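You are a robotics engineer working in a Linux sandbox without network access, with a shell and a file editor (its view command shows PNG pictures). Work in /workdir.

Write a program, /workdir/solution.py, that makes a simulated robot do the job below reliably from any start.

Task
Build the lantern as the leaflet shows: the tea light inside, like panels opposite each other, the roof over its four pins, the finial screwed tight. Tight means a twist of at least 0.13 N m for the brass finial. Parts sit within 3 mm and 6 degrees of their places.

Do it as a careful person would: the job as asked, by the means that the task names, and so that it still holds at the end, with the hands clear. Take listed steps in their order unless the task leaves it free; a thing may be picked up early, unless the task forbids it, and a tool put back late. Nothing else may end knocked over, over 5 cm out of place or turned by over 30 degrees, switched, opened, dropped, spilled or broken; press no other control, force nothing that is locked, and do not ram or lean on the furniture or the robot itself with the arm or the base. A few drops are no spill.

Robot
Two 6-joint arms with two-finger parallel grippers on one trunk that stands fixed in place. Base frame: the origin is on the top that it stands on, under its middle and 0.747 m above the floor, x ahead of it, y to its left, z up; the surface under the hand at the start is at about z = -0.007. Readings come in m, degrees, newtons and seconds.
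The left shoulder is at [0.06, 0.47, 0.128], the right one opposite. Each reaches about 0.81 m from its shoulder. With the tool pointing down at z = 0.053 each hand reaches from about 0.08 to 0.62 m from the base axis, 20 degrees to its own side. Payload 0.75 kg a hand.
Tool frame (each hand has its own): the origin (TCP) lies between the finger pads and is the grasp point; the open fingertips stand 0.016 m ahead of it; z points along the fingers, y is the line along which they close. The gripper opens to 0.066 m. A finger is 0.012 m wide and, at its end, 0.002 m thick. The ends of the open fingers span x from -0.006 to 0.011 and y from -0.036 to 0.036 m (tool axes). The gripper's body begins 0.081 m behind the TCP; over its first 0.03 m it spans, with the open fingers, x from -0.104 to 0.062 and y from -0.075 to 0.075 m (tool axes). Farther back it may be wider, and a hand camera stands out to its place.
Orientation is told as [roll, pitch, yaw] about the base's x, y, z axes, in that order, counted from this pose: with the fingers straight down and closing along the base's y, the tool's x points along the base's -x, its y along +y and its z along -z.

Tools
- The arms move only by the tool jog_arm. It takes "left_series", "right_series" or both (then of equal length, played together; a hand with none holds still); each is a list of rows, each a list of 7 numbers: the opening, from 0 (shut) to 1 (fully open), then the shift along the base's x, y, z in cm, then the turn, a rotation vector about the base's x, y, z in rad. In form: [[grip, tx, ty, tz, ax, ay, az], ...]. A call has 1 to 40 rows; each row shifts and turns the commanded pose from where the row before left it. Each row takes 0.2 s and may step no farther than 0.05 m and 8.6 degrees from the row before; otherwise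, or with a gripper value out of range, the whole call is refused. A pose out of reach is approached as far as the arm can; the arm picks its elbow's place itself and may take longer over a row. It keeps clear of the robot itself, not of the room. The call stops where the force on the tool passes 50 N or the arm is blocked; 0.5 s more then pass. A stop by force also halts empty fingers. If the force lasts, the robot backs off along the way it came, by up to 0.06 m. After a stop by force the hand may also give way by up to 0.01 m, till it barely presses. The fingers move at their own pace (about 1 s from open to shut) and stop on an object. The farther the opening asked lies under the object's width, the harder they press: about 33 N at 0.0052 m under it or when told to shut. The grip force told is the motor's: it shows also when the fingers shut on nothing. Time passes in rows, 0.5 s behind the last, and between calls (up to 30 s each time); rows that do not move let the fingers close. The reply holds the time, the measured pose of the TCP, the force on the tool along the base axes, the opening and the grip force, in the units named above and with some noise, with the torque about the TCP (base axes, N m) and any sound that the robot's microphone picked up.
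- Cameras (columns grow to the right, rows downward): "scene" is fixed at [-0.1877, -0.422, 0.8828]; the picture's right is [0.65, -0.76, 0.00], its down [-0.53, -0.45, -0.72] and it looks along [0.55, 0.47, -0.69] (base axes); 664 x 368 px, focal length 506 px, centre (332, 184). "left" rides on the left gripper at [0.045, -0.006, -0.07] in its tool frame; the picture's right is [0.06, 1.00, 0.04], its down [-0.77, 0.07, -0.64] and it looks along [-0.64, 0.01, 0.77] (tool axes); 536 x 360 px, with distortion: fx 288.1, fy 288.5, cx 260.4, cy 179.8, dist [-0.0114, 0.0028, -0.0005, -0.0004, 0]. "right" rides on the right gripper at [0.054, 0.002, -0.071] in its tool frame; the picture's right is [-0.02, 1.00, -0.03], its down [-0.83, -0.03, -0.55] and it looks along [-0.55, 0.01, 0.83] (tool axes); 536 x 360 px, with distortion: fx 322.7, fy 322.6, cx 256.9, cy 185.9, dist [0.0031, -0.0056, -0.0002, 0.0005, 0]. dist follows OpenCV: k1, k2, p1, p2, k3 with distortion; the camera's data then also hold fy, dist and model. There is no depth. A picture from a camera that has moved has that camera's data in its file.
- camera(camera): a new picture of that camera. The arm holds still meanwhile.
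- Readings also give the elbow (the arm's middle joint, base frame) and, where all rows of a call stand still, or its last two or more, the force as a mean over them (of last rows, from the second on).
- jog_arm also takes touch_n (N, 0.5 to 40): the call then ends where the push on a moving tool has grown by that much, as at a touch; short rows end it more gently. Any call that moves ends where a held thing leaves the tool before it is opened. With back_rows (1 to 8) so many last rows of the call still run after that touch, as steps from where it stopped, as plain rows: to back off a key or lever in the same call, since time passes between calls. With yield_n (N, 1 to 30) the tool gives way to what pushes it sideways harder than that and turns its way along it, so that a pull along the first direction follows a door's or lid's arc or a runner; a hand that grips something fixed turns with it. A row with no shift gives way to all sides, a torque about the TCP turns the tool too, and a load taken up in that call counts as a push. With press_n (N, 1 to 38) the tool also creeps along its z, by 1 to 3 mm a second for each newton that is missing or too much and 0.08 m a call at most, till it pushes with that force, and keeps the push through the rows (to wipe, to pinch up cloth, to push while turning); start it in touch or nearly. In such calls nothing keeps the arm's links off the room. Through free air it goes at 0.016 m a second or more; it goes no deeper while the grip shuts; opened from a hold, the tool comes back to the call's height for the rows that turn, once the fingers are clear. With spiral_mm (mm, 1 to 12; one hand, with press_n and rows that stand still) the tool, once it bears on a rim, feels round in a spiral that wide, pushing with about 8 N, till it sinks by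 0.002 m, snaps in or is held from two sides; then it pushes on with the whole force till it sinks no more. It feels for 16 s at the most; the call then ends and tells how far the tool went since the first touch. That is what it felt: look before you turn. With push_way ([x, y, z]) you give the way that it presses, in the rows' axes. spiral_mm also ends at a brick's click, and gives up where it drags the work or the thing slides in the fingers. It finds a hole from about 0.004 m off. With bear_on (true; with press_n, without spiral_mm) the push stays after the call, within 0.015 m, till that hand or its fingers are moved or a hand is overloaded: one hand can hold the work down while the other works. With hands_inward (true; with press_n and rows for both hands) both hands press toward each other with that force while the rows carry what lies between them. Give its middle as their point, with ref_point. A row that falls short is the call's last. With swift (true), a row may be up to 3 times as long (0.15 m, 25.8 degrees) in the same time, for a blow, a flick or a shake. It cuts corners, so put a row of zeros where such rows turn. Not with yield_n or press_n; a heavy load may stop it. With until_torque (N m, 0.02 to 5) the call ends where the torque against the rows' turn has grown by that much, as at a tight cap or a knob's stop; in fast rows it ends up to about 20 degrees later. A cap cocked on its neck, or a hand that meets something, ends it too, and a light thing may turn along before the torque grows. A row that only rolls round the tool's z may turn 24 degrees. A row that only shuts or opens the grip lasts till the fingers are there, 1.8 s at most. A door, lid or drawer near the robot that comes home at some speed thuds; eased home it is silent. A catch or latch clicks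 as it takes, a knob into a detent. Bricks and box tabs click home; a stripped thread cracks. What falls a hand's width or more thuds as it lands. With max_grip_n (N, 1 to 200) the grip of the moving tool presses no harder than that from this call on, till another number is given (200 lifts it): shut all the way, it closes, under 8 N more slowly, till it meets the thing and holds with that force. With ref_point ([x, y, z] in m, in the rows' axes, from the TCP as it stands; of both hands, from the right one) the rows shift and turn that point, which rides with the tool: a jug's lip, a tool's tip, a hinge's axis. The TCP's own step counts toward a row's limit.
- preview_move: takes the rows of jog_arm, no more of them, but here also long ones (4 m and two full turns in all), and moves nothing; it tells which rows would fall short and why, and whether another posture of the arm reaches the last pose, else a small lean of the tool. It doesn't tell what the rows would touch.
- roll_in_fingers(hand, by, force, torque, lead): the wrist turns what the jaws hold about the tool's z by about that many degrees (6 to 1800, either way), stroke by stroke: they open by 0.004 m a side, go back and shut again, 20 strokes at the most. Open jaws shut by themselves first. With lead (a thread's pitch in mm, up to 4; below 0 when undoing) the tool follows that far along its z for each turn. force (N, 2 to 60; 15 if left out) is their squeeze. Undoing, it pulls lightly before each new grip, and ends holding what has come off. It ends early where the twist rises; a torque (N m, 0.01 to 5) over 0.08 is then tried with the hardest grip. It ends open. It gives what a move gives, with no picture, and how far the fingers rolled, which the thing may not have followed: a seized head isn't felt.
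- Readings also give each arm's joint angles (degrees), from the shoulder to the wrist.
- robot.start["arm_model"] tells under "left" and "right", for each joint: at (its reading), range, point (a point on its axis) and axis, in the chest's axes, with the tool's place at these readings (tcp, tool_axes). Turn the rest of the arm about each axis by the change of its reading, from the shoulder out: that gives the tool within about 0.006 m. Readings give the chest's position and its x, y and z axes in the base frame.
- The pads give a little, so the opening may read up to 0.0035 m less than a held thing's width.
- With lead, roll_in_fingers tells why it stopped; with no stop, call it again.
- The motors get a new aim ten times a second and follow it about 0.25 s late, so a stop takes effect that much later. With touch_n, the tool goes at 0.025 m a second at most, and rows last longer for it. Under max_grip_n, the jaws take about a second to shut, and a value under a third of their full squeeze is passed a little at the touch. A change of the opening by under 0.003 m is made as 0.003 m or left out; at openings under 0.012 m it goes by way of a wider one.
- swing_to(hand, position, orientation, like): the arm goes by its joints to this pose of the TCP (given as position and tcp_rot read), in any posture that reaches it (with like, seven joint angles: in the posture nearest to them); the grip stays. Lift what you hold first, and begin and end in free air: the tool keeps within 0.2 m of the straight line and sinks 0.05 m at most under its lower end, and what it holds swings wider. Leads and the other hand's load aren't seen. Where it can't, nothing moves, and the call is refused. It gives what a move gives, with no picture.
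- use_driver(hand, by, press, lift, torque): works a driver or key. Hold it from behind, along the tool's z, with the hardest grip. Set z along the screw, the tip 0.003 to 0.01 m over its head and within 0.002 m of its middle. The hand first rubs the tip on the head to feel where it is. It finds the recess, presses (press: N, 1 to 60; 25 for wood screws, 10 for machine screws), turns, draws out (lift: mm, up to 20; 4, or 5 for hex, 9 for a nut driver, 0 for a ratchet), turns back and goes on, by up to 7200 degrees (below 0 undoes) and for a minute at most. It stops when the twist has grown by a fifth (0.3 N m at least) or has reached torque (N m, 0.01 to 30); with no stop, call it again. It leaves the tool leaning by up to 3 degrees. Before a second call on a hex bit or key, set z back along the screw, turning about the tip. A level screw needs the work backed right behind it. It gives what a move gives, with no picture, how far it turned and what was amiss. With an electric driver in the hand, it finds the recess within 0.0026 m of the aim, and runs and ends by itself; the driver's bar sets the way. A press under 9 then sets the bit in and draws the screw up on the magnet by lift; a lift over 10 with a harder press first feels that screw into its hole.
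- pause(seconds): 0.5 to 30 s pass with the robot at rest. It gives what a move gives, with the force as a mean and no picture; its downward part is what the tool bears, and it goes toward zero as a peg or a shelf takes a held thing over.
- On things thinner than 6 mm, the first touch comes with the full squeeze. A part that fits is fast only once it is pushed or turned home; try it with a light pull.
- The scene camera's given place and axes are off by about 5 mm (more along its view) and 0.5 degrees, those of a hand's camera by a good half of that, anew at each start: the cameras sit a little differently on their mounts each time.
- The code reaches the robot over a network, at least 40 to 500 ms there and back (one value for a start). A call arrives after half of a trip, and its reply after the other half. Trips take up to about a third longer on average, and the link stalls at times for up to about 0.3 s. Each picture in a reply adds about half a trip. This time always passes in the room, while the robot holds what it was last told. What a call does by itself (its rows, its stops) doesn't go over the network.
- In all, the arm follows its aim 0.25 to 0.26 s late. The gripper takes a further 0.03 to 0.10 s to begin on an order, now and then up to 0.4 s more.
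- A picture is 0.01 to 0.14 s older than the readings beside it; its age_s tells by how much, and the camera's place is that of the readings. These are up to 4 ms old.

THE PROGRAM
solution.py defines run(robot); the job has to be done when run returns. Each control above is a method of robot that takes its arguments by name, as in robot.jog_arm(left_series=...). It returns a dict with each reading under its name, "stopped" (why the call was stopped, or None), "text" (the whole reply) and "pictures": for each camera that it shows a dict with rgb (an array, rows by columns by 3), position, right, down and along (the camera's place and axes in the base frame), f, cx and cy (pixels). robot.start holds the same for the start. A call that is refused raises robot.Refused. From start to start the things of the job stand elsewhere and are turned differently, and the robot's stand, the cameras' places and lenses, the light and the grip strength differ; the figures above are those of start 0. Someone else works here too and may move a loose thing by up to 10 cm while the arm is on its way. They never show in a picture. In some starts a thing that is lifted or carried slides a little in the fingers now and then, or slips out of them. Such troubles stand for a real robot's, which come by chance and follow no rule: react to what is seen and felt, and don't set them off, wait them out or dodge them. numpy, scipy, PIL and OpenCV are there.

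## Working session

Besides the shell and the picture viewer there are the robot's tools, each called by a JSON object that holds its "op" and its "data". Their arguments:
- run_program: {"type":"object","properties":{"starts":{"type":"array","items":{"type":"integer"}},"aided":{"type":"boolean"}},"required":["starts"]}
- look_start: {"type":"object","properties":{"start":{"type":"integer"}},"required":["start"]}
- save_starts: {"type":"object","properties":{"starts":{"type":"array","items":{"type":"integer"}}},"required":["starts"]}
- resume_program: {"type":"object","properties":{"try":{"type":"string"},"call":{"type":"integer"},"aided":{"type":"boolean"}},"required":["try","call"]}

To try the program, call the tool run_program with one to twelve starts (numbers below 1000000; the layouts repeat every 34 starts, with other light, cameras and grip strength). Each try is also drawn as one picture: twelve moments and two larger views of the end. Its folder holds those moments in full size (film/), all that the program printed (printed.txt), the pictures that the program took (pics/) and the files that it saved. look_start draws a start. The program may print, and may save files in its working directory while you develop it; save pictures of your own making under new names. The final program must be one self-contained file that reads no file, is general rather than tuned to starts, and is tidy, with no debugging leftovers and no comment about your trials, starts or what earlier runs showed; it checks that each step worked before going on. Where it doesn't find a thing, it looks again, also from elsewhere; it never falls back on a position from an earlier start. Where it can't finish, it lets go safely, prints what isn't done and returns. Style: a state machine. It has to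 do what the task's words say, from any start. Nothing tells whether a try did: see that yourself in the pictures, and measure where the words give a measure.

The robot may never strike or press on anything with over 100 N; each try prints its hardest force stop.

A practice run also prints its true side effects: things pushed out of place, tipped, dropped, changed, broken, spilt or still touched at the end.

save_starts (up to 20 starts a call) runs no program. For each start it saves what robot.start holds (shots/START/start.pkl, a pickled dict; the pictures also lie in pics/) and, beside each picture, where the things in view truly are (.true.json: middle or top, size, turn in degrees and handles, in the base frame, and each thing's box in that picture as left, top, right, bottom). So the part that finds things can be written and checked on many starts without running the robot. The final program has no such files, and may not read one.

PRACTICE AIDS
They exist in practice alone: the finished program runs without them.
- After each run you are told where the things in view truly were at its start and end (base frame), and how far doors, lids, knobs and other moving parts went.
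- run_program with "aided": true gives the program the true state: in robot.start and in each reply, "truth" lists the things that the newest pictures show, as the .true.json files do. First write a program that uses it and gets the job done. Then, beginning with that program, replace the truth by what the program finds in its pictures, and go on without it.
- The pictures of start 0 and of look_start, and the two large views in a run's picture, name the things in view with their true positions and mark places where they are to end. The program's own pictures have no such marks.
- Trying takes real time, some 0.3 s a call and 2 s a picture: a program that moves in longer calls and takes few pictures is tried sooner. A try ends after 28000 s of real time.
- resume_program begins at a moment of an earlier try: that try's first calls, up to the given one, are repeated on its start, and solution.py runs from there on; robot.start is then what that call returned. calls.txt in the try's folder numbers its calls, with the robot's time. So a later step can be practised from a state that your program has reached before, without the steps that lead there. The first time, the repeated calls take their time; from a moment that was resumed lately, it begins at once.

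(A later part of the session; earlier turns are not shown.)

```bash
cd /workdir && cat src/f_world.py src/g_sight.py src/h_plan.py
```

```text
# ------------------------------------------------------------------- world

MAT, MAT_HEIGHT = np.array([143, 375]), 8.5


def ball_grid(xs, ys, zs, radius):
    return [(x, y, z, radius) for x, y, z in itertools.product(xs, ys, zs)]


def finger_balls():
    balls = ball_grid((-15, 0, 17), [16], [-47], 12) + ball_grid((-10, 10), [16], [-64], 12)
    for share in (0.02, 0.1, 0.2, 0.33, 0.5, 0.72, 1.0):
        radius = 1 + 8.5 * share
        xs = np.linspace(-1.8 - 19 * share + radius, 8 + 10 * share - radius, 3)
        balls += ball_grid(xs, [1 + 13.5 * share], [16.2 - 51 * share], radius)
    return np.array(balls) * MM


FINGER_BALLS = finger_balls()
HAND_BALLS = MM * np.array(ball_grid((-6, 6), np.linspace(-64, 64, 9), [-86], 13.5)
                           + ball_grid((-23, 15), np.linspace(-70, 70, 9), [-96], 7)
                           + ball_grid((-92, -70), (-8, 8), [-114], 20)
                           + [(-48, 0, -124, 14), (54, 0, -83, 15), (32, 0, -86, 7),
                              (-10, 0, -120, 32), (-8, 0, -160, 38), (0, 0, -200, 40)])


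def hand_balls(gap):
    """Centres and radii of balls that fill the hand, in the tool's axes."""
    finger = FINGER_BALLS + [0, gap / 2, 0, 0]
    return np.vstack([finger, finger * [1, -1, 1, 1], HAND_BALLS])


def carry_balls(place, balls):
    return np.c_[carry(place, balls[:, :3]), balls[:, 3]]


def link_balls(arm, q):
    points = arm.model.chain(q)[1]
    centres = np.vstack([np.linspace(points[1], points[2], 6), np.linspace(points[2], points[4], 7)[1:]])
    return np.c_[centres, np.full(len(centres), 0.045)]


def arm_balls(arm, q):
    return np.vstack([carry_balls(arm.tool_at(q), hand_balls(arm.gap)), link_balls(arm, q)])


class Thing:
    """Something on the table or in a hand."""

    def __init__(self, kind, shape, place):
        self.kind, self.shape, self.place = kind, shape, place
        self.built = False

    @property
    def middle(self):
        corners = np.vstack(self.shape.corners)
        return carry(self.place, (corners.min(0) + corners.max(0)) / 2)

    @property
    def planes(self):
        return carry_planes(self.place, self.shape.planes)


class Room:
    """What one arm has to keep clear of just now."""

    def __init__(self, arm, other, things, loose=()):
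        self.arm = arm
        self.planes = np.concatenate([thing.planes for thing in things if thing is not arm.load])
        self.halos = np.reshape([halo(thing).planes for thing in loose], (-1, 10, 4))
        self.balls = np.vstack([arm_balls(other, q) for q in [other.q, *other.claims]]) if other else np.zeros((0, 4))
        self.body = hand_balls(arm.gap)
        if arm.load:
            cloud = carry(arm.hold, arm.load.shape.cloud())
            self.body = np.vstack([self.body, np.c_[cloud, np.zeros(len(cloud))]])

    def around(self, balls):
        """The least free space round some balls; the other arm gets an extra berth."""
        apart = cdist(self.balls[:, :3], balls[:, :3]) - self.balls[:, 3:] - 0.015
        return float((np.minimum(distances(self.planes, balls[:, :3]).min(0), apart.min(0, initial=1.0)) - balls[:, 3]).min())

    def clearance(self, q, gap=None):
        """The free space round the arm in a posture: from what is known, and from where loose things might be."""
        body = self.body if gap is None else hand_balls(gap)
        balls = np.vstack([carry_balls(self.arm.tool_at(q), body), link_balls(self.arm, q)[3:]])
        return np.array([self.around(balls), (distances(self.halos, balls[:, :3]) - balls[:, 3]).min(initial=1.0)])

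    def raised(self, q, height):
        """A posture with the same tool axes, higher up and as much nearer the shoulder as that takes."""
        tool = self.arm.tool_at(q)
        inward = unit((self.arm.model.shoulder - tool[:3, 3]) * [1, 1, 0])
        for pull in np.arange(0, 0.2, 0.02):
            found = self.arm.joints_for(shifted(tool, height * Z + pull * inward))
            if found is not None:
                return found
        return q

    def way_out(self, q, berth):
        """Postures that lead from a cramped one to where there is more room."""
        steps = [np.r_[0.012 * way, 0.06 * tilt] for way in (X, -X, Y, -Y, Z, unit(Z - X)) for tilt in (0 * X, X, -X, Y, -Y)]
        way = [q]
        while len(way) < 9 and self.clearance(way[-1])[0] < berth:
            tool = self.arm.tool_at(way[-1])
            near = [self.arm.joints_for(stepped(tool, step[:3], step[3:]), 0.008) for step in steps]
            way.append(max([way[-1], *(q for q in near if q is not None)], key=lambda q: self.clearance(q)[0]))
        return way[1:]

    def detours(self, start, goal):
        yield []
        for height in (0.05, 0.11):
            yield [self.raised((start + goal) / 2, height)]
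            yield [self.raised(start, height), self.raised(goal, height)]
        for height in (0.04, 0.1):
            yield [self.raised(start, height), self.raised((start + goal) / 2, 0.16), self.raised(goal, height)]
            yield [self.raised(start, height), self.arm.home, self.raised(goal, height)]

    def ways(self, start, goal, berth):
        yield from self.detours(start, goal)
        out, back = self.way_out(start, berth), self.way_out(goal, berth)
        start, goal = [start, *out][-1], [goal, *back][-1]
        for vias in itertools.chain(self.detours(start, goal) if out or back else (), self.rambles(start, goal)):
            yield [*out, *vias, *back[::-1]]

    def rambles(self, start, goal):
        chance = np.random.default_rng(0)
        for _ in range(30):
            middle = self.raised((start + goal + self.arm.home) / 3 + chance.normal(0, 0.3, 6), 0.05)
            if self.arm.model.margin(middle) > 3 and middle[4] > 0.3 and middle[2] > 0.4:
                yield [self.raised(start, chance.uniform(0, 0.1)), middle, self.raised(goal, chance.uniform(0, 0.1))]

    def route(self, goal, berth=0.03):
        """Postures that lead to a goal, with the full berth except near ends that have less; or None."""
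        start = self.arm.q
        ends = np.array([self.clearance(start), self.clearance(goal)]) - 0.004
        best, chosen = -np.inf, None
        for vias in self.ways(start, goal, berth):
            path = self.arm.through([start, *vias, goal], 0.015)
            spare = np.inf
            for k, q in enumerate(path):
                free, growth = self.clearance(q), np.outer([k + 1, len(path) - 1 - k], [0.002, 0.004])
                least = (ends + 0.15 * growth - 0.002)[:, 0].min(initial=berth / 2)
                wanted = (ends + growth).min(0, initial=berth)
                spare = min(spare, *((free - wanted) * [1, 0.01])) if free[0] > least else -np.inf
                if spare <= best:
                    break
            if spare > best:
                best, chosen = spare, [start, *vias, goal]
            if best >= 0:
                break
        return chosen


def block(outline, low, high, place=np.eye(4)):
    shape = Shape(None)
    shape.solid(outline, low, high)
    return Thing("fixture", shape, place)


def trunk(arms):
    shoulders = [block(circle(55), -180, 55, pose(arm.model.shoulder)) for arm in arms]
    return [block(circle(65), -50, 40), block(circle(40, centre=(-10, 0)), -50, 900), *shoulders]


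def unseen_table():
    """Everything that might stand on the table, as one block, and the leaflet behind it."""
    return [block(box(120, 900, -1200, 1200), -50, 135), block(box(-400, 900, -1200, 1200), -50, 10),
            block(box(520, 900, -1200, 400), -50, 275)]


def stands(board, scale):
    return [block((box(-10, 10, -52, 52) + middle) * scale, 0, 11, board)
            for middle in itertools.product((-53, 72), (168, 302))]


def furniture(board, scale):
    """The table, the mat, the leaflet and the neighbouring job, placed from the frame."""
    upright = board @ pose(axes=about(X, 90))
    return [block(box(-900, 900, -1500, 1500), -60, -MAT_HEIGHT, board),
            block(square(1) * MAT * scale, -MAT_HEIGHT, -2.5, board),
            block([(152, -9), (400, -9), (400, 270), (262, 270)], -330, 285, upright),
            block([(110, -9), (400, -9), (400, 270), (220, 270)], 500, 1200, upright),
            block(box(-30, 200, -1200, -415), -9, 100, board),
            block(box(-170, 200, -1200, -415), -9, 40, board),
            block(box(400, 900, -1500, 1500), -9, 1500, board)]


def halo(thing):
    """The space into which someone may have moved a loose thing."""
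    corners = carry(thing.place, np.vstack(thing.shape.corners)) / MM
    (x0, y0, _), (x1, y1, top) = corners.min(0) - 90, corners.max(0) + [90, 90, -12]
    return block(box(x0, x1, y0, y1), -300, top)
# ------------------------------------------------------------------- sight

def view_pose(arm, target, yaw, dip, distance, roll=0.0):
    """The tool pose from which the camera looks at a target along yaw, dip degrees below the level."""
    sight = about(Y, 7) @ unit(arm.mount[:3, 2] * [1, 0, 1])
    axes = hand_axes(yaw, 90 - dip - np.degrees(np.arctan2(-sight[0], sight[2]))) @ about(sight, roll)
    return pose(target - axes @ (sight * distance + arm.mount[:3, 3]), axes)


def spread_out(postures, count):
    """So many postures as unlike each other as can be."""
    scaled, chosen = np.reshape(postures, (-1, 6)) * [3, 2, 2, 1, 1, 0.6], [0]
    while len(chosen) < min(count, len(postures)):
        chosen.append(int(cdist(scaled[chosen], scaled).min(0).argmax()))
    return [postures[k] for k in chosen[:len(postures)]]


def in_order(postures, start):
    """The postures in an order that keeps the way short."""
    rest, order = list(postures), [start]
    while rest:
        order.append(rest.pop(int(cdist(order[-1:], rest).argmin())))
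    return order[1:]


class Bench:
    """The two arms and what they know of the table."""

    def __init__(self, robot):
        self.robot = robot
        self.arms = self.left, self.right = [Arm(robot, "left"), Arm(robot, "right")]
        self.fixtures = trunk(self.arms) + unseen_table()
        self.parts, self.stands = [], []
        self.frame = None
        self.scale = 1.0
        self.chance = np.random.default_rng(0)

    def other(self, arm):
        return self.right if arm is self.left else self.left

    def room(self, arm):
        loose = [part for part in self.parts if not part.built and part not in (self.left.load, self.right.load)]
        return Room(arm, self.other(arm), self.fixtures + self.besides(None), loose)

    def try_travel(self, arm, q):
        route = self.room(arm).route(q)
        if route:
            arm.follow(arm.through(route, 0.03 if arm.load else 0.042))
        return bool(route)

    def travel(self, arm, q):
        if not self.try_travel(arm, q):
            raise Trouble(f"no free way for the {arm.side} arm")

    def park(self, arm):
        if np.abs(arm.q - arm.home).max() > 0.1:
            self.travel(arm, arm.home)

    def bearing(self, arm, point):
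        return heading(point - arm.model.shoulder)

    def viewpoints(self, arm, target, count, yaws, dips, ranges, rolls, berth=0.04, slack=0.025):
        """Free postures that look at a target, drawn from the given spans."""
        room, found = self.room(arm), []
        for _ in range(40 * count):
            values = [self.chance.uniform(*span) for span in (yaws, dips, ranges, rolls)]
            q = arm.joints_for(view_pose(arm, target, *values), slack)
            if q is not None and q[4] > 0.45 and q[2] < 2.6 and room.clearance(q).min() > berth:
                found.append(q)
                if len(found) == count:
                    break
        return found

    def search_frame(self, picture):
        """The best match of the frame anywhere in front of the robot, in one picture."""
        fits, picture.doubt = [], spread_of(0.01, 3)
        for x, y in itertools.product((0.24, 0.33, 0.42), (-0.12, -0.02, 0.08, 0.18)):
            fit = Fit(FRAME, pose((x, y, 0.004)), spread_of((0.05, 0.05, 0.005), (0.1, 0.1, 10)), [picture])
            fits.append(fit.slide(70, (-10, 0, 10)).hug((14, 10, 7, 5, 3)).sharpen())
        best = max(fits, key=lambda fit: fit.support * min(fit.count, 600))
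        return best if best.support > 0.55 and best.count > 400 else None

    def find_frame(self):
        for y, arm in itertools.product((0.03, -0.08, 0.14), self.arms):
            target = np.array([0.33, y, 0.05])
            self.park(self.other(arm))
            bearing = self.bearing(arm, target)
            for q in self.viewpoints(arm, target, 1, (bearing - 10, bearing + 10), (50, 58), (0.32, 0.36), (0, 0)):
                self.travel(arm, q)
                fit = self.search_frame(arm.look())
                if fit:
                    place = fit.place
                    return pose((*place[:2, 3], 0.004), about(Z, wrap(heading(place[:3, 0]), 90)))
        raise Trouble("the frame is nowhere to be seen")

    def calibrate_arm(self, arm, calibration):
        self.park(self.other(arm))
        target = carry(calibration.frame(), 0.06 * Z)
        bearing = self.bearing(arm, target)
        postures = self.viewpoints(arm, target, 120, (bearing - 80, bearing + 80), (30, 88), (0.2, 0.3), (-100, 100))
        pictures, fits = [], []
        for q in in_order(spread_out(postures, 14), arm.q):
            if not self.try_travel(arm, q):
                continue
            picture = arm.look()
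            pictures.append((picture, arm.gap))
            picture.place, picture.doubt = inverse(calibration.expected(arm, picture.q)), spread_of(0.015, 4)
            fit = Fit(FRAME, np.eye(4), FIXED, [picture])
            if len(fits) < 6:
                fit.slide(70, (-5, 0, 5))
            if fit.hug().sharpen().support > 0.55 and fit.count > 300:
                fits.append(fit)
                calibration.add(fit.views[0])
                calibration.solve(1)
        if len(fits) < 8:
            raise Trouble(f"the {arm.side} camera saw too little of the frame")
        arm.mount = fit_mount(pictures[::2], arm.told_mount)[0]

    def calibrate(self):
        for arm in self.arms:
            arm.mount = fit_mount([(arm.first_picture, arm.gap)], arm.told_mount)[0]
        calibration = Calibration(self.arms, self.find_frame())
        for arm in self.arms:
            self.calibrate_arm(arm, calibration)
        self.residual = calibration.solve(3)
        self.scale = 1 + calibration.values[4]
        self.board = calibration.frame()
        self.furnish()

    def furnish(self):
        self.frame = Thing("frame", FRAME.moved(np.eye(4), self.scale), self.board)
        self.frame.built = True
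        self.parts, self.stands = [self.frame], stands(self.board, self.scale)
        self.shapes = {kind: shape.moved(np.eye(4), self.scale) for kind, shape in SHAPES.items()}

    def look(self, arm):
        picture = arm.look()
        picture.hide(arm_balls(self.other(arm), self.other(arm).q))
        return picture

    def sweep(self, arm, middle, half_x, half_y, count):
        """Pictures from high up that between them show a rectangle of the table several times."""
        spots = self.ground(middle + grid(half_x, half_y)[::10, ::10]).reshape(-1, 3)
        postures = []
        for target in self.chance.choice(spots, 40):
            yaw = self.bearing(arm, target)
            postures += self.viewpoints(arm, target + 0.04 * Z, 1, (yaw - 70, yaw + 70), (48, 75), (0.28, 0.36), (-90, 90))
        shown = []
        for picture in map(arm.imagine, postures):
            seen = carry(inverse(picture.place), np.array([spots, spots + 0.06 * Z]))
            shown.append(picture.shows(picture.project(seen)).all(0) & (np.linalg.norm(seen[0], axis=1) < 0.5))
        times, chosen = np.zeros(len(spots)), []
        while postures and len(chosen) < count:
            best = int(np.argmax(np.array(shown) @ 0.45 ** times))
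            times += shown.pop(best)
            chosen.append(postures.pop(best))
        return [self.look(arm) for q in in_order(chosen, arm.q) if self.try_travel(arm, q)]

    def ground(self, points):
        """The points brought down onto the mat, or the table beside it."""
        on_mat = (np.abs(carry(inverse(self.board), points)[..., :2]) < MAT * self.scale * MM).all(-1)
        return points * [1, 1, 0] + np.multiply.outer(self.board[2, 3] - MAT_HEIGHT * MM * ~on_mat, Z)

    def besides(self, thing):
        return [other for other in self.parts + self.stands if other is not thing]

    def find(self, kind, pictures, middle, half_x, half_y):
        """A part of a kind that rests within a rectangle and is not known yet; or None."""
        shape, ground = self.shapes[kind], self.ground(middle + grid(half_x, half_y))
        covers = [picture.cover(self.parts) for picture in pictures]
        fits = [Fit(shape, place, level_spread(place, (0.005, 0.005, 0.002), (3, 3, 12)), pictures, self.besides(None))
                for stance in STANCES[kind] for place in likely_places(shape, stance, pictures, covers, ground, 4)]
        for fit in sorted((fit.hug((7, 5, 3)).sharpen() for fit in fits), key=lambda fit: -fit.support):
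            part = Thing(kind, shape, fit.place)
            apart = all(norm((part.middle - other.middle)[:2]) > 0.02 for other in self.parts)
            if fit.support > 0.55 and fit.count > 80 and apart:
                debug("found", kind, fit.support, fit.count, part=part)
                self.parts.append(part)
                return part
        return None

    def promise(self, arm, q, thing):
        """How well a picture from this posture would fix a thing's pose."""
        picture = arm.imagine(q)
        picture.hide(arm_balls(self.other(arm), self.other(arm).q))
        view = View(picture, thing.shape, thing.place, self.besides(thing))
        view.choose()
        normals = across(picture, carry(view.seen, view.points), view.ways @ view.seen[:3, :3].T)[1]
        jacobian = edge_jacobian(picture, view.seen, view.points, normals)
        return jacobian.T @ jacobian

    def study(self, arm, thing, count, target=None):
        """Pictures of a thing from those free viewpoints that together show it best, the very best last."""
        target = thing.middle if target is None else target
        size = np.ptp(np.vstack(thing.shape.corners), axis=0).max()
        yaw = self.bearing(arm, target)
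        postures = [q for near in (0.1 + 0.5 * size, 0.2 + 0.5 * size) for q in self.viewpoints(
            arm, target, 25, (yaw - 100, yaw + 100), (8, 80), (near, near + 0.11), (-70, 70), 0.025)]
        gains = {k: self.promise(arm, q, thing) for k, q in enumerate(postures)}
        known, weights, pictures = np.linalg.inv(spread_of(0.002, 2)), np.repeat([1, 0.1 * size ** 2], 3), []
        while gains and len(pictures) < count:
            chosen = []
            while gains and len(pictures + chosen) < count:
                chosen.append(min(gains, key=lambda k: np.diag(np.linalg.inv(known + gains[k])) @ weights))
                known = known + gains.pop(chosen[-1])
            pictures += [self.look(arm) for k in chosen[::-1] if self.try_travel(arm, postures[k])]
        return pictures

    def anchor(self, pictures):
        """Find the lantern anew, by its roof once that is on, and tie the pictures' places to it."""
        built = [part for part in self.parts if part.built]
        mark = next((part for part in built if part.kind == "roof"), self.frame)
        spread = spread_of((0.001, 0.001, 0.0002), (0.05, 0.05, 0.6))
        fit = best_fit(mark.shape, mark.place, spread, pictures, self.besides(mark))
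        if fit.support < 0.45 and fit.count > 150:
            wide = Fit(mark.shape, mark.place, spread_of((0.02, 0.02, 0.0002), (0.05, 0.05, 5)), pictures, self.besides(mark))
            fit = wide if wide.slide(60, (-6, 0, 6)).hug((14, 10, 7, 5, 3)).sharpen().support > 0.6 else fit
        debug("anchor", fit.support, [view.count for view in fit.views], twist_of(inverse(mark.place) @ fit.place) * 1000)
        if fit.support < 0.4:
            return
        change = twist(twist_of(fit.place @ inverse(mark.place)))
        for part in built:
            part.place = change @ part.place
        for view in fit.views:
            left = np.linalg.inv(np.linalg.inv(spread_in(view.seen, view.picture.doubt)) + 0.3 * view.information)
            view.picture.place = fit.place @ inverse(view.seen)
            view.picture.doubt = spread_in(inverse(view.seen), left)
# ---------------------------------------------------------------- planning

PAD = np.array([3.1, 0, 11.0]) * MM
LIFT = 0.036

# width, opening and force of the grip; spots where the pads go; leans of the hand; the part's symmetry;
# the heights over its seat at which it first meets the lantern and at which it is well clear. Lengths in mm.
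Handling = namedtuple("Handling", "width opening force spots leans symmetry mouth entry")
PANEL_HANDLING = Handling(3.8, 24, HARD, [(x, 0, PANEL_TOP - depth) for x in (-30, -14, 14, 30) for depth in (12, 18, 24)],
                          range(-80, 81, 10), 180, POST_TOP - FLOOR, PIN_TOP - FLOOR + 4)
HANDLING = {
    "tea light": Handling(2 * LIGHT_RADIUS, 50, GENTLE, [(0, 0, LIGHT_TOP - 4.5)], (-20, -8, -4, 0, 4, 8, 20), 15, 4.8, 14),
    "fir": PANEL_HANDLING,
    "star": PANEL_HANDLING,
    "roof": Handling(2 * BLOCK_HALF, 52, HARD, [(0, 0, BLOCK_FOOT + 11)], range(-50, 51, 10), 90, 8, 15),
    "finial": Handling(2 * FINIAL_RADIUS, 40, HARD, [(x, 0, 8.0) for x in (0, -3, 3)], range(-120, 121, 10), 15,
                       STUD_TOP - COLLAR_TOP, 15),
}

Station = namedtuple("Station", "cost place short")
Plan = namedtuple("Plan", "cost arm grasp source target short final")
NO_STATION = Station(np.inf, None, 0.0)


def twins(kind, place):
    """The poses that a part's symmetry makes alike; of a round part that lies, one has its y level."""
    symmetry = HANDLING[kind].symmetry
    first = heading(place[2, :2]) if symmetry < 90 and abs(place[2, 2]) < 0.9 else 0.0
    return [place @ pose(axes=about(Z, first + spin)) for spin in range(0, 360, symmetry)]


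def nearest_twin(kind, place, like):
    spin = np.degrees(angle_about(place[:3, 2], place[:3, 0], like[:3, 0]))
    symmetry = HANDLING[kind].symmetry
    return place @ pose(axes=about(Z, spin if symmetry < 90 else spin - wrap(spin, symmetry)))


class Planner:
    """Chooses the arm and the grasp with which a part can be both taken up and put down."""

    def __init__(self, bench, part, grasps=None):
        self.bench, self.part = bench, part
        self.handling = HANDLING[part.kind]
        self.grasps = grasps or [pose(np.multiply(spot, MM * bench.scale), hand_axes(0, lean)) @ pose(-PAD)
                                 for spot, lean in itertools.product(self.handling.spots, self.handling.leans)]
        asides, _, heights = np.transpose([carry(grasp, PAD) for grasp in self.grasps])
        self.flaws = (asides / max(asides.max(), MM)) ** 2 + (heights - heights.min()) / 0.008

    def effort(self, room, shut, tool, rise):
        """The cost of working at a tool pose and of the way straight up from it."""
        arm, tools = room.arm, [shifted(tool, share * rise * Z) for share in (1, 0, 0.5)]
        postures = []
        for each in tools:
            postures.append(arm.joints_for(each))
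            if postures[-1] is None:
                return np.inf
        free = min(room.clearance(q, self.handling.opening * MM)[0] for q in postures)
        free = min(free, *(shut.clearance(q, self.handling.width * MM)[0] for q in postures))
        if free < 0.0025:
            return np.inf
        lean = np.degrees(np.arccos(np.clip(-tool[2, 2], -1, 1)))
        return ((lean / 45) ** 2 + 15 * tool[2, 1] ** 2 + 4 * np.exp(-free / 0.004)
                + 6 * np.exp(-arm.model.slack(tools[0]) / 0.02) + 6 * np.exp(-postures[0][4] / 0.2)
                + 2 * np.exp(-arm.model.margin(postures[1]) / 8) + 0.03 * postures[1][5] ** 2)

    def stations(self, arm, places, rise=LIFT + 0.01, shorts=(0.0,)):
        """For each grasp, the best way to hold the part in one of some like poses, or as little short of it as can be."""
        things = self.bench.fixtures + self.bench.besides(self.part)
        result, shut = [NO_STATION] * len(self.grasps), Room(arm, None, things)
        for short in shorts:
            room = Room(arm, None, things + [Thing(None, self.part.shape, shifted(places[0], short * Z))])
            open_ones = [k for k, found in enumerate(result) if found is NO_STATION]
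            for twin, k in itertools.product(places, open_ones):
                tool = shifted(twin, short * Z) @ self.grasps[k]
                if tool[2, 2] < 0 and abs(tool[2, 1]) < 0.52:
                    cost = self.effort(room, shut, tool, rise - short) + short / 0.012 + self.flaws[k]
                    if cost < result[k].cost:
                        result[k] = Station(cost, twin, short)
        return result

    def best(self, sources, targets, final):
        plans = [Plan(a.cost + b.cost, arm, grasp, a.place, b.place, b.short, final)
                 for arm in sources for grasp, a, b in zip(self.grasps, sources[arm], targets[arm])]
        return min(plans, key=lambda plan: plan.cost)

    def stopovers(self):
        """Free places on the mat where the part can be put down and taken anew."""
        bench = self.bench
        if self.part.kind == "tea light":
            rests = [np.eye(4)]
        elif self.part.kind == "finial":
            rests = [pose(axes=about(Z, spin)) @ STANCES["finial"][0][0] for spin in (90, -90, 130, -130)]
        else:
            return []
        room = Room(bench.left, None, bench.besides(self.part))
        spots = [carry(bench.board, (x, y, 0)) for x, y in ((-0.1, 0.05), (-0.1, -0.03), (-0.09, -0.12), (0, -0.2), (0, -0.28))]
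        spots = [spot for spot in spots if room.around(np.array([[*spot + 0.01 * Z, 0]])) > 0.025]
        return [pose(spot, bench.board[:3, :3]) @ rest for spot in spots for rest in rests]

    def seatings(self, arm, places):
        entry = self.handling.entry * MM * self.bench.scale + 0.01
        shorts = {"tea light": [0.0], "roof": [0.0], "finial": [0.005]}.get(self.part.kind, np.arange(0, 0.06, 0.006))
        return self.stations(arm, places, entry, shorts)

    def plan(self, seat):
        arms, kind = self.bench.arms, self.part.kind
        sources = {arm: self.stations(arm, twins(kind, self.part.place)) for arm in arms}
        seats = {arm: self.seatings(arm, twins(kind, seat)) for arm in arms}
        best = self.best(sources, seats, True)
        if best.cost > 9:
            for place in self.stopovers():
                stops = {arm: self.stations(arm, twins(kind, place)) for arm in arms}
                first = self.best(sources, stops, False)
                cost = 0.5 * first.cost + self.best(stops, seats, True).cost + 1
                if cost < best.cost:
                    best = first._replace(cost=cost)
        if not np.isfinite(best.cost):
            raise Trouble(f"no grasp takes the {kind} to its place")
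        return best


def seats_of(kind, scale):
    """Where the parts of a kind belong, in the frame's axes."""
    if kind in ("fir", "star"):
        turns = (-90, 90) if kind == "fir" else (180, 0)
        return [pose(axes=about(Z, angle)) @ pose(np.array([0, SLOT, FLOOR]) * scale * MM) for angle in turns]
    height = {"tea light": FLOOR, "roof": POST_TOP, "finial": POST_TOP + COLLAR_TOP}[kind]
    return [pose(height * scale * MM * Z)]
```

```bash
cd /workdir && cat src/i_job.py; ls -la src; wc solution.py
```

```text
# --------------------------------------------------------------------- job

ORDER = ["tea light", "fir", "fir", "star", "star", "roof", "finial"]
PATIENCE = 8
SPINDLE = np.array([1.0, 0, 11.0]) * MM
STROKES = [(0, 128), (8, 56), (12, 56), (16, 56), (22, 56), (30, 56)]
STRADDLE = 0.056
STIFF, TIGHT = 0.11, 0.26


class Job:
    """The state machine. Each state is a method that gives the next state."""

    def __init__(self, robot):
        self.bench = Bench(robot)
        self.part = self.seat = self.plan = self.goal = self.stroke = None
        self.tight = False
        self.counts = Counter()

    def run(self):
        state = self.calibrate
        while state:
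            debug("state", state.__name__, job=self)
            try:
                state = state()
            except (Trouble, self.bench.robot.Refused) as trouble:
                debug("TROUBLE", state.__name__, trouble)
                print(f"{state.__name__}: {trouble}")
                if self.count("setback") > PATIENCE:
                    state = self.finish
                else:
                    state = self.regroup if self.bench.frame else self.calibrate

    def count(self, event):
        """How often this has now happened in the present step of the leaflet."""
        self.counts[event, min(self.done, len(ORDER) - 1)] += 1
        return self.counts[event, min(self.done, len(ORDER) - 1)]

    @property
    def done(self):
        return sum(part.built for part in self.bench.parts[1:])

    @property
    def arm(self):
        return self.plan.arm

    @property
    def handling(self):
        return HANDLING[self.part.kind]

    def known(self, kind, built):
        return [part for part in self.bench.parts if part.kind == kind and part.built == built]

    def calibrate(self):
        self.bench.calibrate()
        return self.survey

    def missing(self):
        lacking = Counter(ORDER) - Counter(part.kind for part in self.bench.parts)
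        return sorted(lacking.elements(), key=list(STANCES).index)

    def survey(self):
        bench, pictures = self.bench, []
        for arm in bench.arms:
            bench.park(arm)
        bench.parts = [part for part in bench.parts if part.built and part.kind != "finial"]
        bench.fixtures = trunk(bench.arms) + unseen_table()
        for _ in range(3):
            for arm in bench.arms[::-1]:
                arm.set_gap(FULL_GAP)
                pictures += bench.sweep(arm, carry(bench.board, (-0.02, 0.21 * arm.sign, 0)), 0.2, 0.21, 7)
                bench.park(arm)
            for kind in self.missing():
                bench.find(kind, pictures, bench.board[:3, 3] - 0.04 * X, 0.24, 0.48)
            if not self.missing():
                break
        bench.fixtures = trunk(bench.arms) + furniture(bench.board, bench.scale)
        return self.choose

    def choose(self):
        kind = ORDER[self.done]
        if not self.known(kind, False):
            raise Trouble(f"the {kind} is nowhere to be seen")
        self.seat = seats_of(kind, self.bench.scale)[len(self.known(kind, True))]
        self.part = min(self.known(kind, False), key=lambda part: norm(part.middle - self.bench.frame.middle))
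        return self.inspect

    def inspect(self):
        bench, part = self.bench, self.part
        arm = min(bench.arms, key=lambda arm: norm(arm.model.shoulder - part.middle))
        bench.park(bench.other(arm))
        arm.set_gap(FULL_GAP)
        pictures = bench.study(arm, part, 3)
        fit = best_fit(part.shape, part.place, spread_of(0.003, 5), pictures, bench.besides(part))
        debug("inspect", fit.support, fit.count, twist_of(inverse(part.place) @ fit.place) * 1000)
        if fit.support < 0.55:
            raise Trouble(f"the {part.kind} is not where it was")
        part.place = fit.place
        self.plan = Planner(bench, part).plan(bench.frame.place @ self.seat)
        return self.pick

    def pick(self):
        bench, arm, part = self.bench, self.arm, self.part
        goal = self.plan.source @ self.plan.grasp
        bench.park(bench.other(arm))
        arm.set_gap(self.handling.opening * MM)
        bench.travel(arm, arm.reach(shifted(goal, (LIFT + 0.01) * Z)))
        arm.square_up(shifted(goal, LIFT * Z), 0.8)
        fit = Fit(part.shape, part.place, spread_of(0.0005, 0.5), [bench.look(arm)], bench.besides(part)).sharpen((5, 3, 2))
        debug("last look", fit.support, fit.count, twist_of(inverse(part.place) @ fit.place) * 1000)
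        if fit.support < 0.4 and fit.count > 40:
            raise Trouble(f"the {part.kind} is not where it was")
        arm.move(shifted(goal, 0.005 * Z), 0.006)
        arm.settle(PAD, carry(goal, PAD), 0.0007)
        debug("at grasp", (carry(arm.tool, PAD) - carry(goal, PAD)) * 1000)
        return self.lift

    def lift(self):
        arm, part, goal = self.arm, self.part, self.plan.source @ self.plan.grasp
        arm.set_gap(0, self.handling.force)
        debug("gripped", arm.gap * 1000, (carry(arm.tool, PAD) - carry(goal, PAD)) * 1000)
        if not self.grips(arm):
            raise Trouble(f"the fingers missed the {part.kind}")
        arm.load, arm.hold = part, inverse(self.plan.grasp)
        arm.move(shifted(goal, LIFT * Z), 0.008)
        return self.carry if self.plan.final else self.put_down

    def grips(self, arm):
        width = self.length(self.handling.width)
        return max(0.3 * width, width - 0.0055) < arm.gap < width + 0.002

    def set_down(self, place):
        """Stand the held part at a place; one that has swung in the fingers is rolled level over its lowest corner."""
        arm, axes = self.arm, (place @ self.plan.grasp)[:3, :3]
        swing = turn_of(axes @ arm.hold[:3, :3] @ place[:3, :3].T)
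        corners = carry(place, np.vstack(self.part.shape.corners))
        foot, pads = corners[np.argmin(corners @ turn(swing)[2])], carry(place @ inverse(arm.hold), PAD)
        tools = [pose(foot + turn(share * swing) @ (pads - foot), axes) @ pose(-PAD)
                 for share in np.linspace(1, 0, int(norm(swing) / 0.05) + 2)]
        self.bench.travel(arm, arm.reach(arm.over(tools[0], LIFT)))
        arm.move(shifted(tools[0], 0.01 * Z), 0.006)
        arm.move(shifted(tools[0], -0.001 * Z), 0.004, free=False)
        if norm(swing) > 0.02:
            arm.follow([arm.reach(shifted(tool, -0.002 * Z)) for tool in tools], free=False)
        arm.load, arm.claims, self.part.place = None, [], place

    def put_down(self):
        self.set_down(self.plan.target)
        self.let_go()
        return self.inspect

    def regrip(self):
        """Stand a part that has slid where it came from, and take it anew without giving it room to fall."""
        self.set_down(self.plan.source)
        self.arm.set_gap(self.length(self.handling.width + 9))
        self.arm.move(self.plan.source @ self.plan.grasp, 0.004, free=False)
        return self.lift

    def let_go(self):
        arm = self.arm
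        arm.load, arm.claims = None, []
        arm.set_gap(max(arm.gap, self.handling.opening * MM))
        arm.rise(LIFT)

    def target(self):
        return nearest_twin(self.part.kind, self.bench.frame.place @ self.seat, self.plan.target)

    def level(self, height):
        """The tool pose at which the held part is so high over its seat."""
        return shifted(self.target(), height * Z) @ inverse(self.arm.hold)

    def length(self, millimetres):
        return millimetres * MM * self.bench.scale

    def height(self):
        return self.part.place[2, 3] - self.target()[2, 3]

    def seatable(self):
        """Whether the part can be brought to its seat as it now sits in the fingers."""
        grasp = inverse(self.arm.hold)
        shift, vector = gap_between(self.plan.grasp, grasp)
        if norm(shift) < 0.003 and norm(vector) < 0.05:
            return True
        station = Planner(self.bench, self.part, [grasp]).seatings(self.arm, [self.target()])[0]
        debug("slid", shift * 1000, np.degrees(vector), station.cost, station.short * 1000)
        if station is not NO_STATION:
            self.plan = self.plan._replace(short=max(station.short, self.plan.short))
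        return station is not NO_STATION

    def carry(self):
        if not self.seatable():
            return self.regrip
        arm, entry = self.arm, self.length(self.handling.entry)
        self.bench.travel(arm, arm.reach(arm.over(self.level(entry + 0.009), 0.021, 0.025)))
        return self.measure

    def refit_hold(self, pictures, slack):
        """The best fit of the held part, which may have slid or swung between the pads."""
        arm, part = self.arm, self.part
        pads = arm.tool @ pose(PAD)
        loose = spread_of((0.004, slack, 0.004), (500 * slack, 6, 500 * slack))
        best = None
        for swing, drop in itertools.product((0, -12, 12, -25, 25), (0, 0.008, 0.016, 0.024)):
            guess = shifted(pads @ pose(axes=about(Y, swing)) @ inverse(pads) @ part.place, -drop * Z)
            fit = best_fit(part.shape, guess, spread_in(inverse(pads) @ guess, loose), pictures, self.bench.besides(part))
            if best is None or fit.merit > best.merit:
                best = fit
            if best.support > 0.75:
                break
        debug("hold", best.support, best.count, twist_of(inverse(part.place) @ best.place) * 1000, part=part, fit=best)
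        if best.support < 0.5:
            raise Trouble(f"the {part.kind} is not in the hand")
        return best

    def measure(self):
        bench, arm, part = self.bench, self.arm, self.part
        watcher = bench.other(arm)
        watcher.set_gap(FULL_GAP)
        arm.claims = [arm.reach(self.level(h)) for h in np.linspace(self.plan.short, self.length(self.handling.entry), 3)]
        pictures = bench.study(watcher, part, 3, part.place[:3, 3])
        bench.anchor(pictures)
        part.place = self.refit_hold(pictures, 0.002).place
        arm.hold = inverse(arm.tool) @ part.place
        return self.line_up if self.seatable() else self.regrip

    def glance(self):
        """See whether the part has moved in the fingers; gives by how much."""
        bench, arm, part = self.bench, self.arm, self.part
        pictures = [bench.look(bench.other(arm))]
        bench.anchor(pictures)
        still = Fit(part.shape, part.place, spread_of(0.0002, 0.1), pictures, bench.besides(part)).sharpen()
        self.seen = part.place
        if still.count < 50:
            return 0.0
        fit, corners = self.refit_hold(pictures, 0.0002), np.vstack(part.shape.corners)
        self.seen = fit.place
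        if fit.hits < still.hits + 0.12 * still.count:
            return 0.0
        if norm(gap_between(part.place, fit.place)[1]) > 0.09:
            raise Trouble(f"the {part.kind} has swung in the fingers")
        moved = np.linalg.norm(carry(fit.place, corners) - carry(part.place, corners), axis=1).max()
        part.place, arm.hold = fit.place, inverse(arm.tool) @ fit.place
        debug("moved", moved * 1000, still.support)
        return moved

    def line_up(self):
        self.arm.square_up(self.level(self.length(self.handling.entry)), 0.35 if self.handling.symmetry >= 90 else 1)
        debug("squared", twist_of(inverse(self.target()) @ self.part.place) * 1000)
        return self.enter if self.glance() < 0.0015 else self.measure

    def enter(self):
        arm, mouth = self.arm, self.length(self.handling.mouth)
        point, seat = arm.hold[:3, 3], self.target()[:3, 3]
        arm.settle(point, seat + (mouth + 0.0035) * Z, 0.0006)
        debug("above", twist_of(inverse(self.target()) @ self.part.place) * 1000)
        arm.lower(point, seat + (mouth - 0.0035) * Z, 0.0016, 0.003)
        if self.part.kind == "finial":
            return self.pull
        self.glance()
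        depth = mouth - (self.seen[2, 3] - self.target()[2, 3])
        debug("pecked", depth * 1000, twist_of(inverse(self.target()) @ self.part.place) * 1000, arm.force)
        if depth > 0.0016:
            self.goal = self.target()
            return self.sink
        return self.back_off

    def back_off(self):
        if self.count("peck") % 5 == 0:
            raise Trouble(f"the {self.part.kind} finds no way in")
        return self.line_up

    def pull(self):
        """Try the finial with a light pull: if its thread has caught, the roof comes along."""
        bench, arm, part = self.bench, self.arm, self.part
        roof, point, rest = self.known("roof", True)[0], arm.hold[:3, 3], part.place
        bench.anchor([bench.look(bench.other(arm))])
        for _ in range(4):
            if part.place[2, 3] < rest[2, 3] + 0.0025:
                arm.steer(point, rest[:3, 3] + 0.0035 * Z)
                arm.servo.learn(arm.q)
        pictures, others = [bench.look(bench.other(arm))], bench.besides(roof)
        stayed, came = (Fit(roof.shape, place, spread_of((0.001, 0.001, 0.0001), 0.3), pictures, others).sharpen()
                        for place in (roof.place, part.place @ inverse(rest) @ roof.place))
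        debug("pulled", stayed.support, came.support, (rest - self.target())[:3, 3] * 1000, (part.place - rest)[:3, 3] * 1000, truth=arm)
        if stayed.support > max(came.support, 0.5):
            return self.back_off
        arm.lower(point, rest[:3, 3], 0.0007, 0.003)
        return self.release

    def sink(self):
        arm, part = self.arm, self.part
        if self.height() < self.plan.short + 0.0025:
            return self.release
        depth = self.length(self.handling.mouth) - self.height()
        height = max(self.plan.short, self.height() - np.clip(depth, 0.006, 0.016))
        goal = shifted(self.goal, height * Z) @ inverse(arm.hold)
        went = arm.lower(PAD, carry(goal, PAD), 0.002 if height == self.plan.short else 0.003, 0.0045, goal[:3, :3])
        debug("sunk", went, height * 1000, twist_of(inverse(self.target()) @ part.place) * 1000, arm.force)
        if not went and depth < 0.03:
            raise Trouble(f"the {part.kind} sticks")
        if not went or height == self.plan.short:
            return self.release
        arm.servo.learn(arm.q)
        self.glance()
        return self.sink

    def release(self):
        self.let_go()
        return self.check

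    def examine(self, arm):
        """Where the part that was let go has come to rest."""
        bench, part = self.bench, self.part
        rises = np.arange(0, self.height() + 0.007, 0.006)
        part.place, part.built = self.target(), True
        if part not in bench.parts:
            bench.parts.append(part)
        try:
            pictures = bench.study(arm, part, 3)
        finally:
            part.built = False
        bench.anchor(pictures)
        others = bench.besides(part)
        fit = max((best_fit(part.shape, shifted(part.place, rise * Z), spread_of(0.003, 4), pictures, others) for rise in rises),
                  key=lambda fit: fit.merit)
        square = best_fit(part.shape, pose(fit.place[:3, 3], part.place[:3, :3]), spread_of(0.002, 0.3), pictures, others)
        fit = square if square.support > fit.support - 0.07 else fit
        debug("check", fit.support, fit.count, twist_of(inverse(self.target()) @ fit.place) * 1000, part=part, fit=fit)
        if fit.support < 0.45:
            raise Trouble(f"the {part.kind} is not at its place")
        part.place = fit.place
        return norm((part.place - self.target())[:2, 3]), self.height(), np.degrees(norm(part.place[:2, 2]))

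    def check(self):
        bench, part = self.bench, self.part
        bench.park(self.arm)
        aside, height, tilt = self.examine(bench.other(self.arm))
        if part.kind == "finial" and aside < 0.0025 and tilt < 8:
            part.place, part.built = shifted(self.target(), height * Z), True
            return self.straddle
        if aside > 0.0025 or height > 0.002 or tilt > 3:
            return self.inspect
        part.place, part.built, self.plan = self.target(), True, None
        return self.choose

    def round_finial(self, rise=0.0):
        """The tool's poses along a stroke."""
        height = max(self.height() + 0.0095, 0.011) + rise
        return [pose(self.target()[:3, 3] + height * Z, axes) @ pose(-SPINDLE) for axes in self.stroke]

    def straddle(self):
        bench, point = self.bench, self.part.middle
        arm = min(bench.arms, key=lambda arm: norm(arm.model.shoulder - point))
        self.plan = self.plan._replace(arm=arm)
        for lean, half in STROKES:
            self.stroke = [hand_axes(bench.bearing(arm, point) + spin, lean) for spin in range(half, -half - 1, -8)]
            if all(arm.joints_for(tool, 0.02) is not None for tool in self.round_finial()):
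                break
        debug("strokes", arm.side, lean, half)
        bench.park(bench.other(arm))
        arm.set_gap(FULL_GAP)
        tools = self.round_finial(0.012)
        bench.travel(arm, arm.reach(tools[len(tools) // 2]))
        arm.set_gap(STRADDLE)
        return self.wind_back

    def swing_round(self, index):
        """Take the open hand round the finial to a pose of the stroke, and see where the finial is."""
        bench, arm, part = self.bench, self.arm, self.part
        pictures = [bench.look(arm)]
        path = [arm.reach(tool) for tool in self.round_finial(0.007)]
        first = int(cdist([arm.q], path).argmin())
        arm.follow(arm.through([arm.q, *(path[k] for k in range(first, index, 1 if index > first else -1)), path[index]], 0.046))
        pictures.append(bench.look(arm))
        bench.anchor(pictures)
        fit = best_fit(part.shape, part.place, spread_of((0.0002, 0.0002, 0.001), 0.2), pictures, bench.besides(part))
        debug("finial", fit.support, fit.count, twist_of(inverse(self.target()) @ fit.place) * 1000, part=part, fit=fit)
        if fit.support > 0.45:
            part.place = shifted(self.target(), (fit.place[2, 3] - self.target()[2, 3]) * Z)

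    def grip_finial(self, index, point, force):
        arm, tool = self.arm, self.round_finial()[index]
        goal = carry(tool, SPINDLE)
        arm.descend(point, goal, tool[:3, :3], 0.0013)
        arm.ease()
        debug("eased", (carry(arm.tool, point) - goal) * 1000)
        arm.set_gap(0, force)
        debug("grip", (carry(arm.tool, point) - goal) * 1000, arm.gap * 1000, arm.twist, truth=arm)
        if not self.grips(arm):
            self.release_finial()
            raise Trouble("the fingers missed the finial")

    def release_finial(self):
        """Open wide only once the fingertips are well off the roof, which they would drag along."""
        self.arm.set_gap(self.arm.gap + 0.008)
        self.arm.rise(0.007)
        self.arm.set_gap(STRADDLE)

    def wind_back(self):
        self.swing_round(0)
        return self.screw

    def twists(self, torque):
        """Whether the finial resists with this torque, by several readings."""
        readings = [self.arm.twist]
        while np.mean(readings) > torque and len(readings) < 4:
            self.arm.rest()
            readings.append(self.arm.twist)
        return np.mean(readings) > torque

    def screw(self):
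        arm, tools = self.arm, self.round_finial()
        self.grip_finial(0, SPINDLE, GENTLE)
        level = carry(arm.tool, SPINDLE)[2] - carry(tools[0], SPINDLE)[2] - 0.0005
        path = [arm.reach(shifted(tool, (level - 0.00003 * k) * Z)) for k, tool in enumerate(tools)]
        piece = 2 if self.height() < 0.0035 else 8
        for first in range(1, len(path), piece):
            arm.follow(path[first:first + piece], False)
            stiff = self.twists(STIFF)
            if stiff or norm((carry(arm.tool, SPINDLE) - self.target()[:3, 3])[:2]) > 0.003:
                break
        debug("turned", first + piece - 1, (carry(arm.tool, SPINDLE) - carry(tools[0], SPINDLE)) * 1000, arm.twist, stiff, truth=arm)
        self.release_finial()
        if self.count("stroke") % (700 // len(tools)) == 0:
            raise Trouble("the finial turns without end")
        return self.tighten if stiff and self.height() < 0.0035 else self.wind_back

    def tighten(self):
        arm, first = self.arm, len(self.stroke) // 2 - 3
        self.swing_round(first)
        self.grip_finial(first, PAD, HARD)
        for _ in range(18):
            arm.spin(PAD, -3)
            self.tight = self.twists(TIGHT)
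            debug("twist", arm.twist, truth=arm)
            if self.tight:
                arm.spin(PAD, 1)
                self.release_finial()
                arm.rise(LIFT)
                return self.verify
        stiff = self.twists(STIFF)
        self.release_finial()
        if self.count("tighten") % 6 == 0:
            raise Trouble("the finial does not come tight")
        return self.tighten if stiff else self.wind_back

    def verify(self):
        self.bench.park(self.arm)
        height = self.examine(self.bench.other(self.arm))[1]
        if height > 0.002:
            self.tight = False
            raise Trouble("the finial is stiff, but not down on the roof")
        self.part.built = True
        return self.finish

    def regroup(self):
        """After a setback: get clear, and go on with what is still in the hand or else look round anew."""
        bench = self.bench
        for arm in bench.arms:
            arm.claims = []
            arm.rest()
        if self.plan and self.arm.load and self.grips(self.arm):
            if self.at_seat():
                self.arm.rise(self.length(self.handling.entry) - self.height())
            return self.carry if self.plan.final else self.put_down
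        if self.plan and self.arm.gap < 0.9 * FULL_GAP:
            self.let_go()
        if self.plan and self.at_seat() and self.count("second look") % 3:
            return self.check
        return self.survey

    def at_seat(self):
        return self.plan.final and norm((self.part.place - self.target())[:2, 3]) < 0.03

    def finish(self):
        for step in (self.put_back, *(partial(self.bench.park, arm) for arm in self.bench.arms)):
            try:
                step()
            except (Trouble, self.bench.robot.Refused) as trouble:
                print(f"finish: {trouble}")
        undone = [f"the {kind} is not in its place" for kind in ORDER[self.done:]] + ["the finial is not tight"] * (not self.tight)
        print("Not done: " + "; ".join(undone) + "." if undone else "The lantern is built.")

    def put_back(self):
        if self.plan and self.arm.load:
            self.arm.rise(LIFT)
            self.plan = self.plan._replace(target=self.plan.source)
            self.put_down()


def run(robot):
    Job(robot).run()
total 124
drwxr-xr-x  2 agent agent  4096 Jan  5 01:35 .
drwxr-xr-x 10 agent agent  4096 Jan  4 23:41 ..
-rw-r--r--  1 agent agent  6608 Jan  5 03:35 a_base.py
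-rw-r--r--  1 agent agent 20349 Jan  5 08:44 b_vision.py
-rw-r--r--  1 agent agent  4521 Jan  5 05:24 c_parts.py
-rw-r--r--  1 agent agent  3128 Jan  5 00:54 d_fingers.py
-rw-r--r--  1 agent agent 15940 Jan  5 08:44 e_arm.py
-rw-r--r--  1 agent agent  2322 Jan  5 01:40 f2_search.py
-rw-r--r--  1 agent agent  8711 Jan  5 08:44 f_world.py
-rw-r--r--  1 agent agent 11786 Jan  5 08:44 g_sight.py
-rw-r--r--  1 agent agent  7057 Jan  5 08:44 h_plan.py
-rw-r--r--  1 agent agent 22590 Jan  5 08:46 i_job.py
  2257  11954 105745 solution.py
```

```bash
cd /workdir && ls -d runs/*start144 runs/*start212 runs/*start8 runs/*start42 2>&1; ls -la runs/*start144 runs/*start212 2>&1 | head -30; cat tools/track.py tools/moves.py exp/logger.py
```

```text
ls: cannot access 'runs/*start144': No such file or directory
ls: cannot access 'runs/*start212': No such file or directory
ls: cannot access 'runs/*start42': No such file or directory
runs/005_start8
runs/013_start8
runs/014_start8
runs/015_start8
runs/029_start8
ls: cannot access 'runs/*start144': No such file or directory
ls: cannot access 'runs/*start212': No such file or directory
"""track.py run name first last: truth of the nearest such thing in the moving hand's axes"""
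exec(open('/workdir/tools/common.py').read())
L=load(sys.argv[1]); B,_=replay([x for x in L if x[0]!='camera']); c=0; np.set_printoptions(precision=1)
for n,k,r in L:
    c=k['call'] if k.get('tag')=='resumed' else c+(n not in('note','start'))
    if int(sys.argv[3])<=c<=int(sys.argv[4]) and n!='note':
        for a in B.arms:
            if a.side+'_series' in k or k.get('hand')==a.side:
                a.read(r); T=[t for t in r.get('truth',[]) if sys.argv[2] in t['name']]; F=[t for t in r.get('truth',[]) if 'lantern frame' in t['name'] or 'lantern board' in t['name']]
                if T and a.gap<.06:
                    t=min(T,key=lambda t:norm(t['centre']-a.tool[:3,3])); print(c,a.side[0],'t%.0f'%r['time'],(t['centre']-carry(a.tool,PAD))*1000,t['centre'][2],t['yaw'],t['tilt'],'gap %.1f'%(a.gap*1000),r[a.side+'_grasp_force'],[(f['centre'],f['tilt']) for f in F[:1]])
"""moves.py run: every change of a thing's true pose, per call (aided runs)"""
import pickle,sys,numpy as np
L=pickle.load(open(f'/workdir/runs/{sys.argv[1]}/log.pkl','rb')); c=0; last={}
skip=sys.argv[2:] 
for n,k,r in L:
    c=k['call'] if k.get('tag')=='resumed' else c+(n not in('note','start'))
    if n=='note': continue
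    seen={}
    for t in r.get('truth',[]):
        seen.setdefault(t['name'],[]).append((tuple(t['centre']),t['yaw'],t['tilt']))
    for name,v in seen.items():
        if any(s in name for s in skip): continue
        old=last.get(name,[])
        for x in v:
            if old and not any(np.abs(np.subtract(x[0],o[0])).max()<.0015 and abs(x[1]-o[1])<2 and abs(x[2]-o[2])<2 for o in old):
                print(c,n,[s[0] for s in('left','right') if s+'_series' in k or k.get('camera')==s or k.get('hand')==s],name,x)
                old.append(x)
        last[name]=old or list(v)


import pickle, time as _time, traceback
class Logger:
    def __init__(s, robot):
        s.base = 0; s._r = robot; s.start = robot.start; s.Refused = robot.Refused
        s.log = [('start', {}, s._slim(robot.start))]
    def _slim(s, r):
        r = dict(r)
        r['pictures'] = {k: {**{a: b for a, b in v.items() if a != 'rgb'}, 'png': cv2.imencode('.png', v['rgb'])[1]} for k, v in r.get('pictures', {}).items()}
        return r
    def note(s, tag, **k): s.log.append(('note', dict(tag=tag, **k), {}))
    def __getattr__(s, n):
        f = getattr(s._r, n)
        def g(**k):
            r = f(**k); s.log.append((n, k, r)); return r
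        return g
    def save(s):
        pickle.dump([s.log[0]] + [(n, k, s._slim(r)) for n, k, r in s.log[1:]], open('log.pkl', 'wb'))
np.set_printoptions(precision=1,suppress=True,linewidth=170)
_DBG=[]
def _fmt(a):
    if isinstance(a,(float,np.floating)): return '%.2f'%a
    if isinstance(a,np.ndarray): return '['+' '.join('%.1f'%v for v in a.ravel())+']'
    return str(a)
def debug(tag,*a,job=None,part=None,fit=None,truth=None):
    r=_DBG[0]; extra={}
    if truth:
        T={t['name']:t for t in [x for x in r.log if x[0]!='note'][-1][2].get('truth',[])}
        a+=tuple(x for n in('brass finial','lantern roof') if n in T for x in(np.array(T[n]['centre'])*1000,'%.0f/%d'%(T[n]['yaw'],T[n]['tilt'])))
    if job:
        _DBG[1:]=[job]; B=job.bench
        if a[0]=='survey' and not hasattr(B,'noted'): B.noted=1; r.note('calib',errors=[x.errors for x in B.arms],mounts=[x.mount for x in B.arms],board=B.board,scale=B.scale)
        extra['snap']=dict(state=a[0],parts=[(p.kind,p.place,p.built) for p in B.parts],part=B.parts.index(job.part) if job.part in B.parts else None,seat=job.seat,
            plan=job.plan and tuple(job.plan._replace(arm=job.plan.arm.side)),board=getattr(B,'board',None),scale=B.scale,
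            arms=[{**{k:copy.copy(getattr(x,k)) for k in ('errors','mount','grip','hold')},'sv':{k:copy.copy(v) for k,v in x.servo.__dict__.items() if k!='model'},'load':bool(x.load)} for x in B.arms])
    calls=[x for x in r.log[1:] if x[0]!='note']; line=' '.join(map(_fmt,(tag,*a)))
    if job: line+=' %s call %d t %.0f'%(job.part.kind if job.part else '',len(calls)+r.base,([0]+[x[2]['time'] for x in calls if 'time' in x[2]])[-1])
    if fit: extra['fit']=dict(kind=part.kind,seen=[(v.picture.told,v.seen) for v in fit.views],place=fit.place)
    r.note('dbg',line=line,**extra); open('debug.txt','a').write(line+'\n')
_run = run
def run(robot):
    r = Logger(robot)
    _DBG[:]=[r]
    try: _run(r)
    except Exception: open('debug.txt','a').write(traceback.format_exc()); print(traceback.format_exc()[-200:])
    finally: r.save()
```

```bash
cd /workdir && for s in 205 211 213 217; do echo == $s; python3 tools/moves.py runs/038_start$s 2>&1 | grep -i finial | head -6; grep -n "inspect\|found finial" runs/038_start$s/debug.txt | grep -v "state" | tail -8 | cut -c1-200; done
```

```text
== 205
89:inspect 0.81 767 [0.2 0.8 0.7 1.9 -0.4 1.3]
143:inspect 0.91 731 [0.1 -0.1 0.6 -1.5 1.0 0.6]
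194:inspect 0.89 731 [-0.6 0.3 0.3 -0.1 5.3 1.3]
250:inspect 0.87 1356 [0.3 0.6 0.7 3.5 -0.3 0.3]
277:inspect 0.02 401 [0.4 1.2 -0.2 53.0 -34.6 0.4]
278:TROUBLE inspect the finial is not where it was
281:found finial 0.76 1068
284:inspect 0.75 419 [-0.7 -0.2 0.6 12.4 16.0 -146.0]
== 211
90:inspect 0.85 772 [-0.7 0.1 0.4 5.5 -1.1 1.5]
142:inspect 0.92 736 [-2.4 -0.5 0.1 -2.2 3.5 0.4]
193:inspect 0.92 734 [-0.8 -0.2 0.8 0.3 -1.6 2.1]
244:inspect 0.86 1344 [0.4 -2.8 0.5 1.4 4.3 -1.7]
271:inspect 0.46 357 [-0.9 1.3 1.3 38.7 63.4 -117.8]
272:TROUBLE inspect the finial is not where it was
275:found finial 0.84 1011
278:inspect 0.84 418 [-1.5 -0.7 0.2 -5.5 15.2 -5.8]
== 213
251:inspect 0.91 1547 [-1.8 0.7 0.1 4.2 1.0 -0.4]
278:inspect 0.46 352 [-0.6 2.1 2.2 269.4 25.0 -3.0]
279:TROUBLE inspect the finial is not where it was
282:found finial 0.59 299
285:inspect 0.41 348 [-2.1 1.8 2.5 45.9 58.8 -77.1]
286:TROUBLE inspect the finial is not where it was
289:found finial 0.70 1227
292:inspect 0.84 365 [-0.2 0.0 0.3 -9.9 -48.2 12.5]
== 217
92:inspect 0.88 715 [0.2 0.1 0.3 1.2 -2.0 1.6]
148:inspect 0.86 829 [-0.2 1.5 -0.8 12.1 -3.4 -3.3]
199:inspect 0.93 875 [-0.3 0.3 0.4 2.6 0.3 0.3]
259:inspect 0.90 1312 [-0.5 0.3 0.7 2.3 1.1 -0.2]
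285:inspect 0.41 369 [0.2 -2.5 5.2 -59.9 31.5 70.5]
286:TROUBLE inspect the finial is not where it was
289:found finial 0.89 717
292:inspect 0.82 411 [-0.7 0.1 0.2 -7.6 0.3 -203.2]
```

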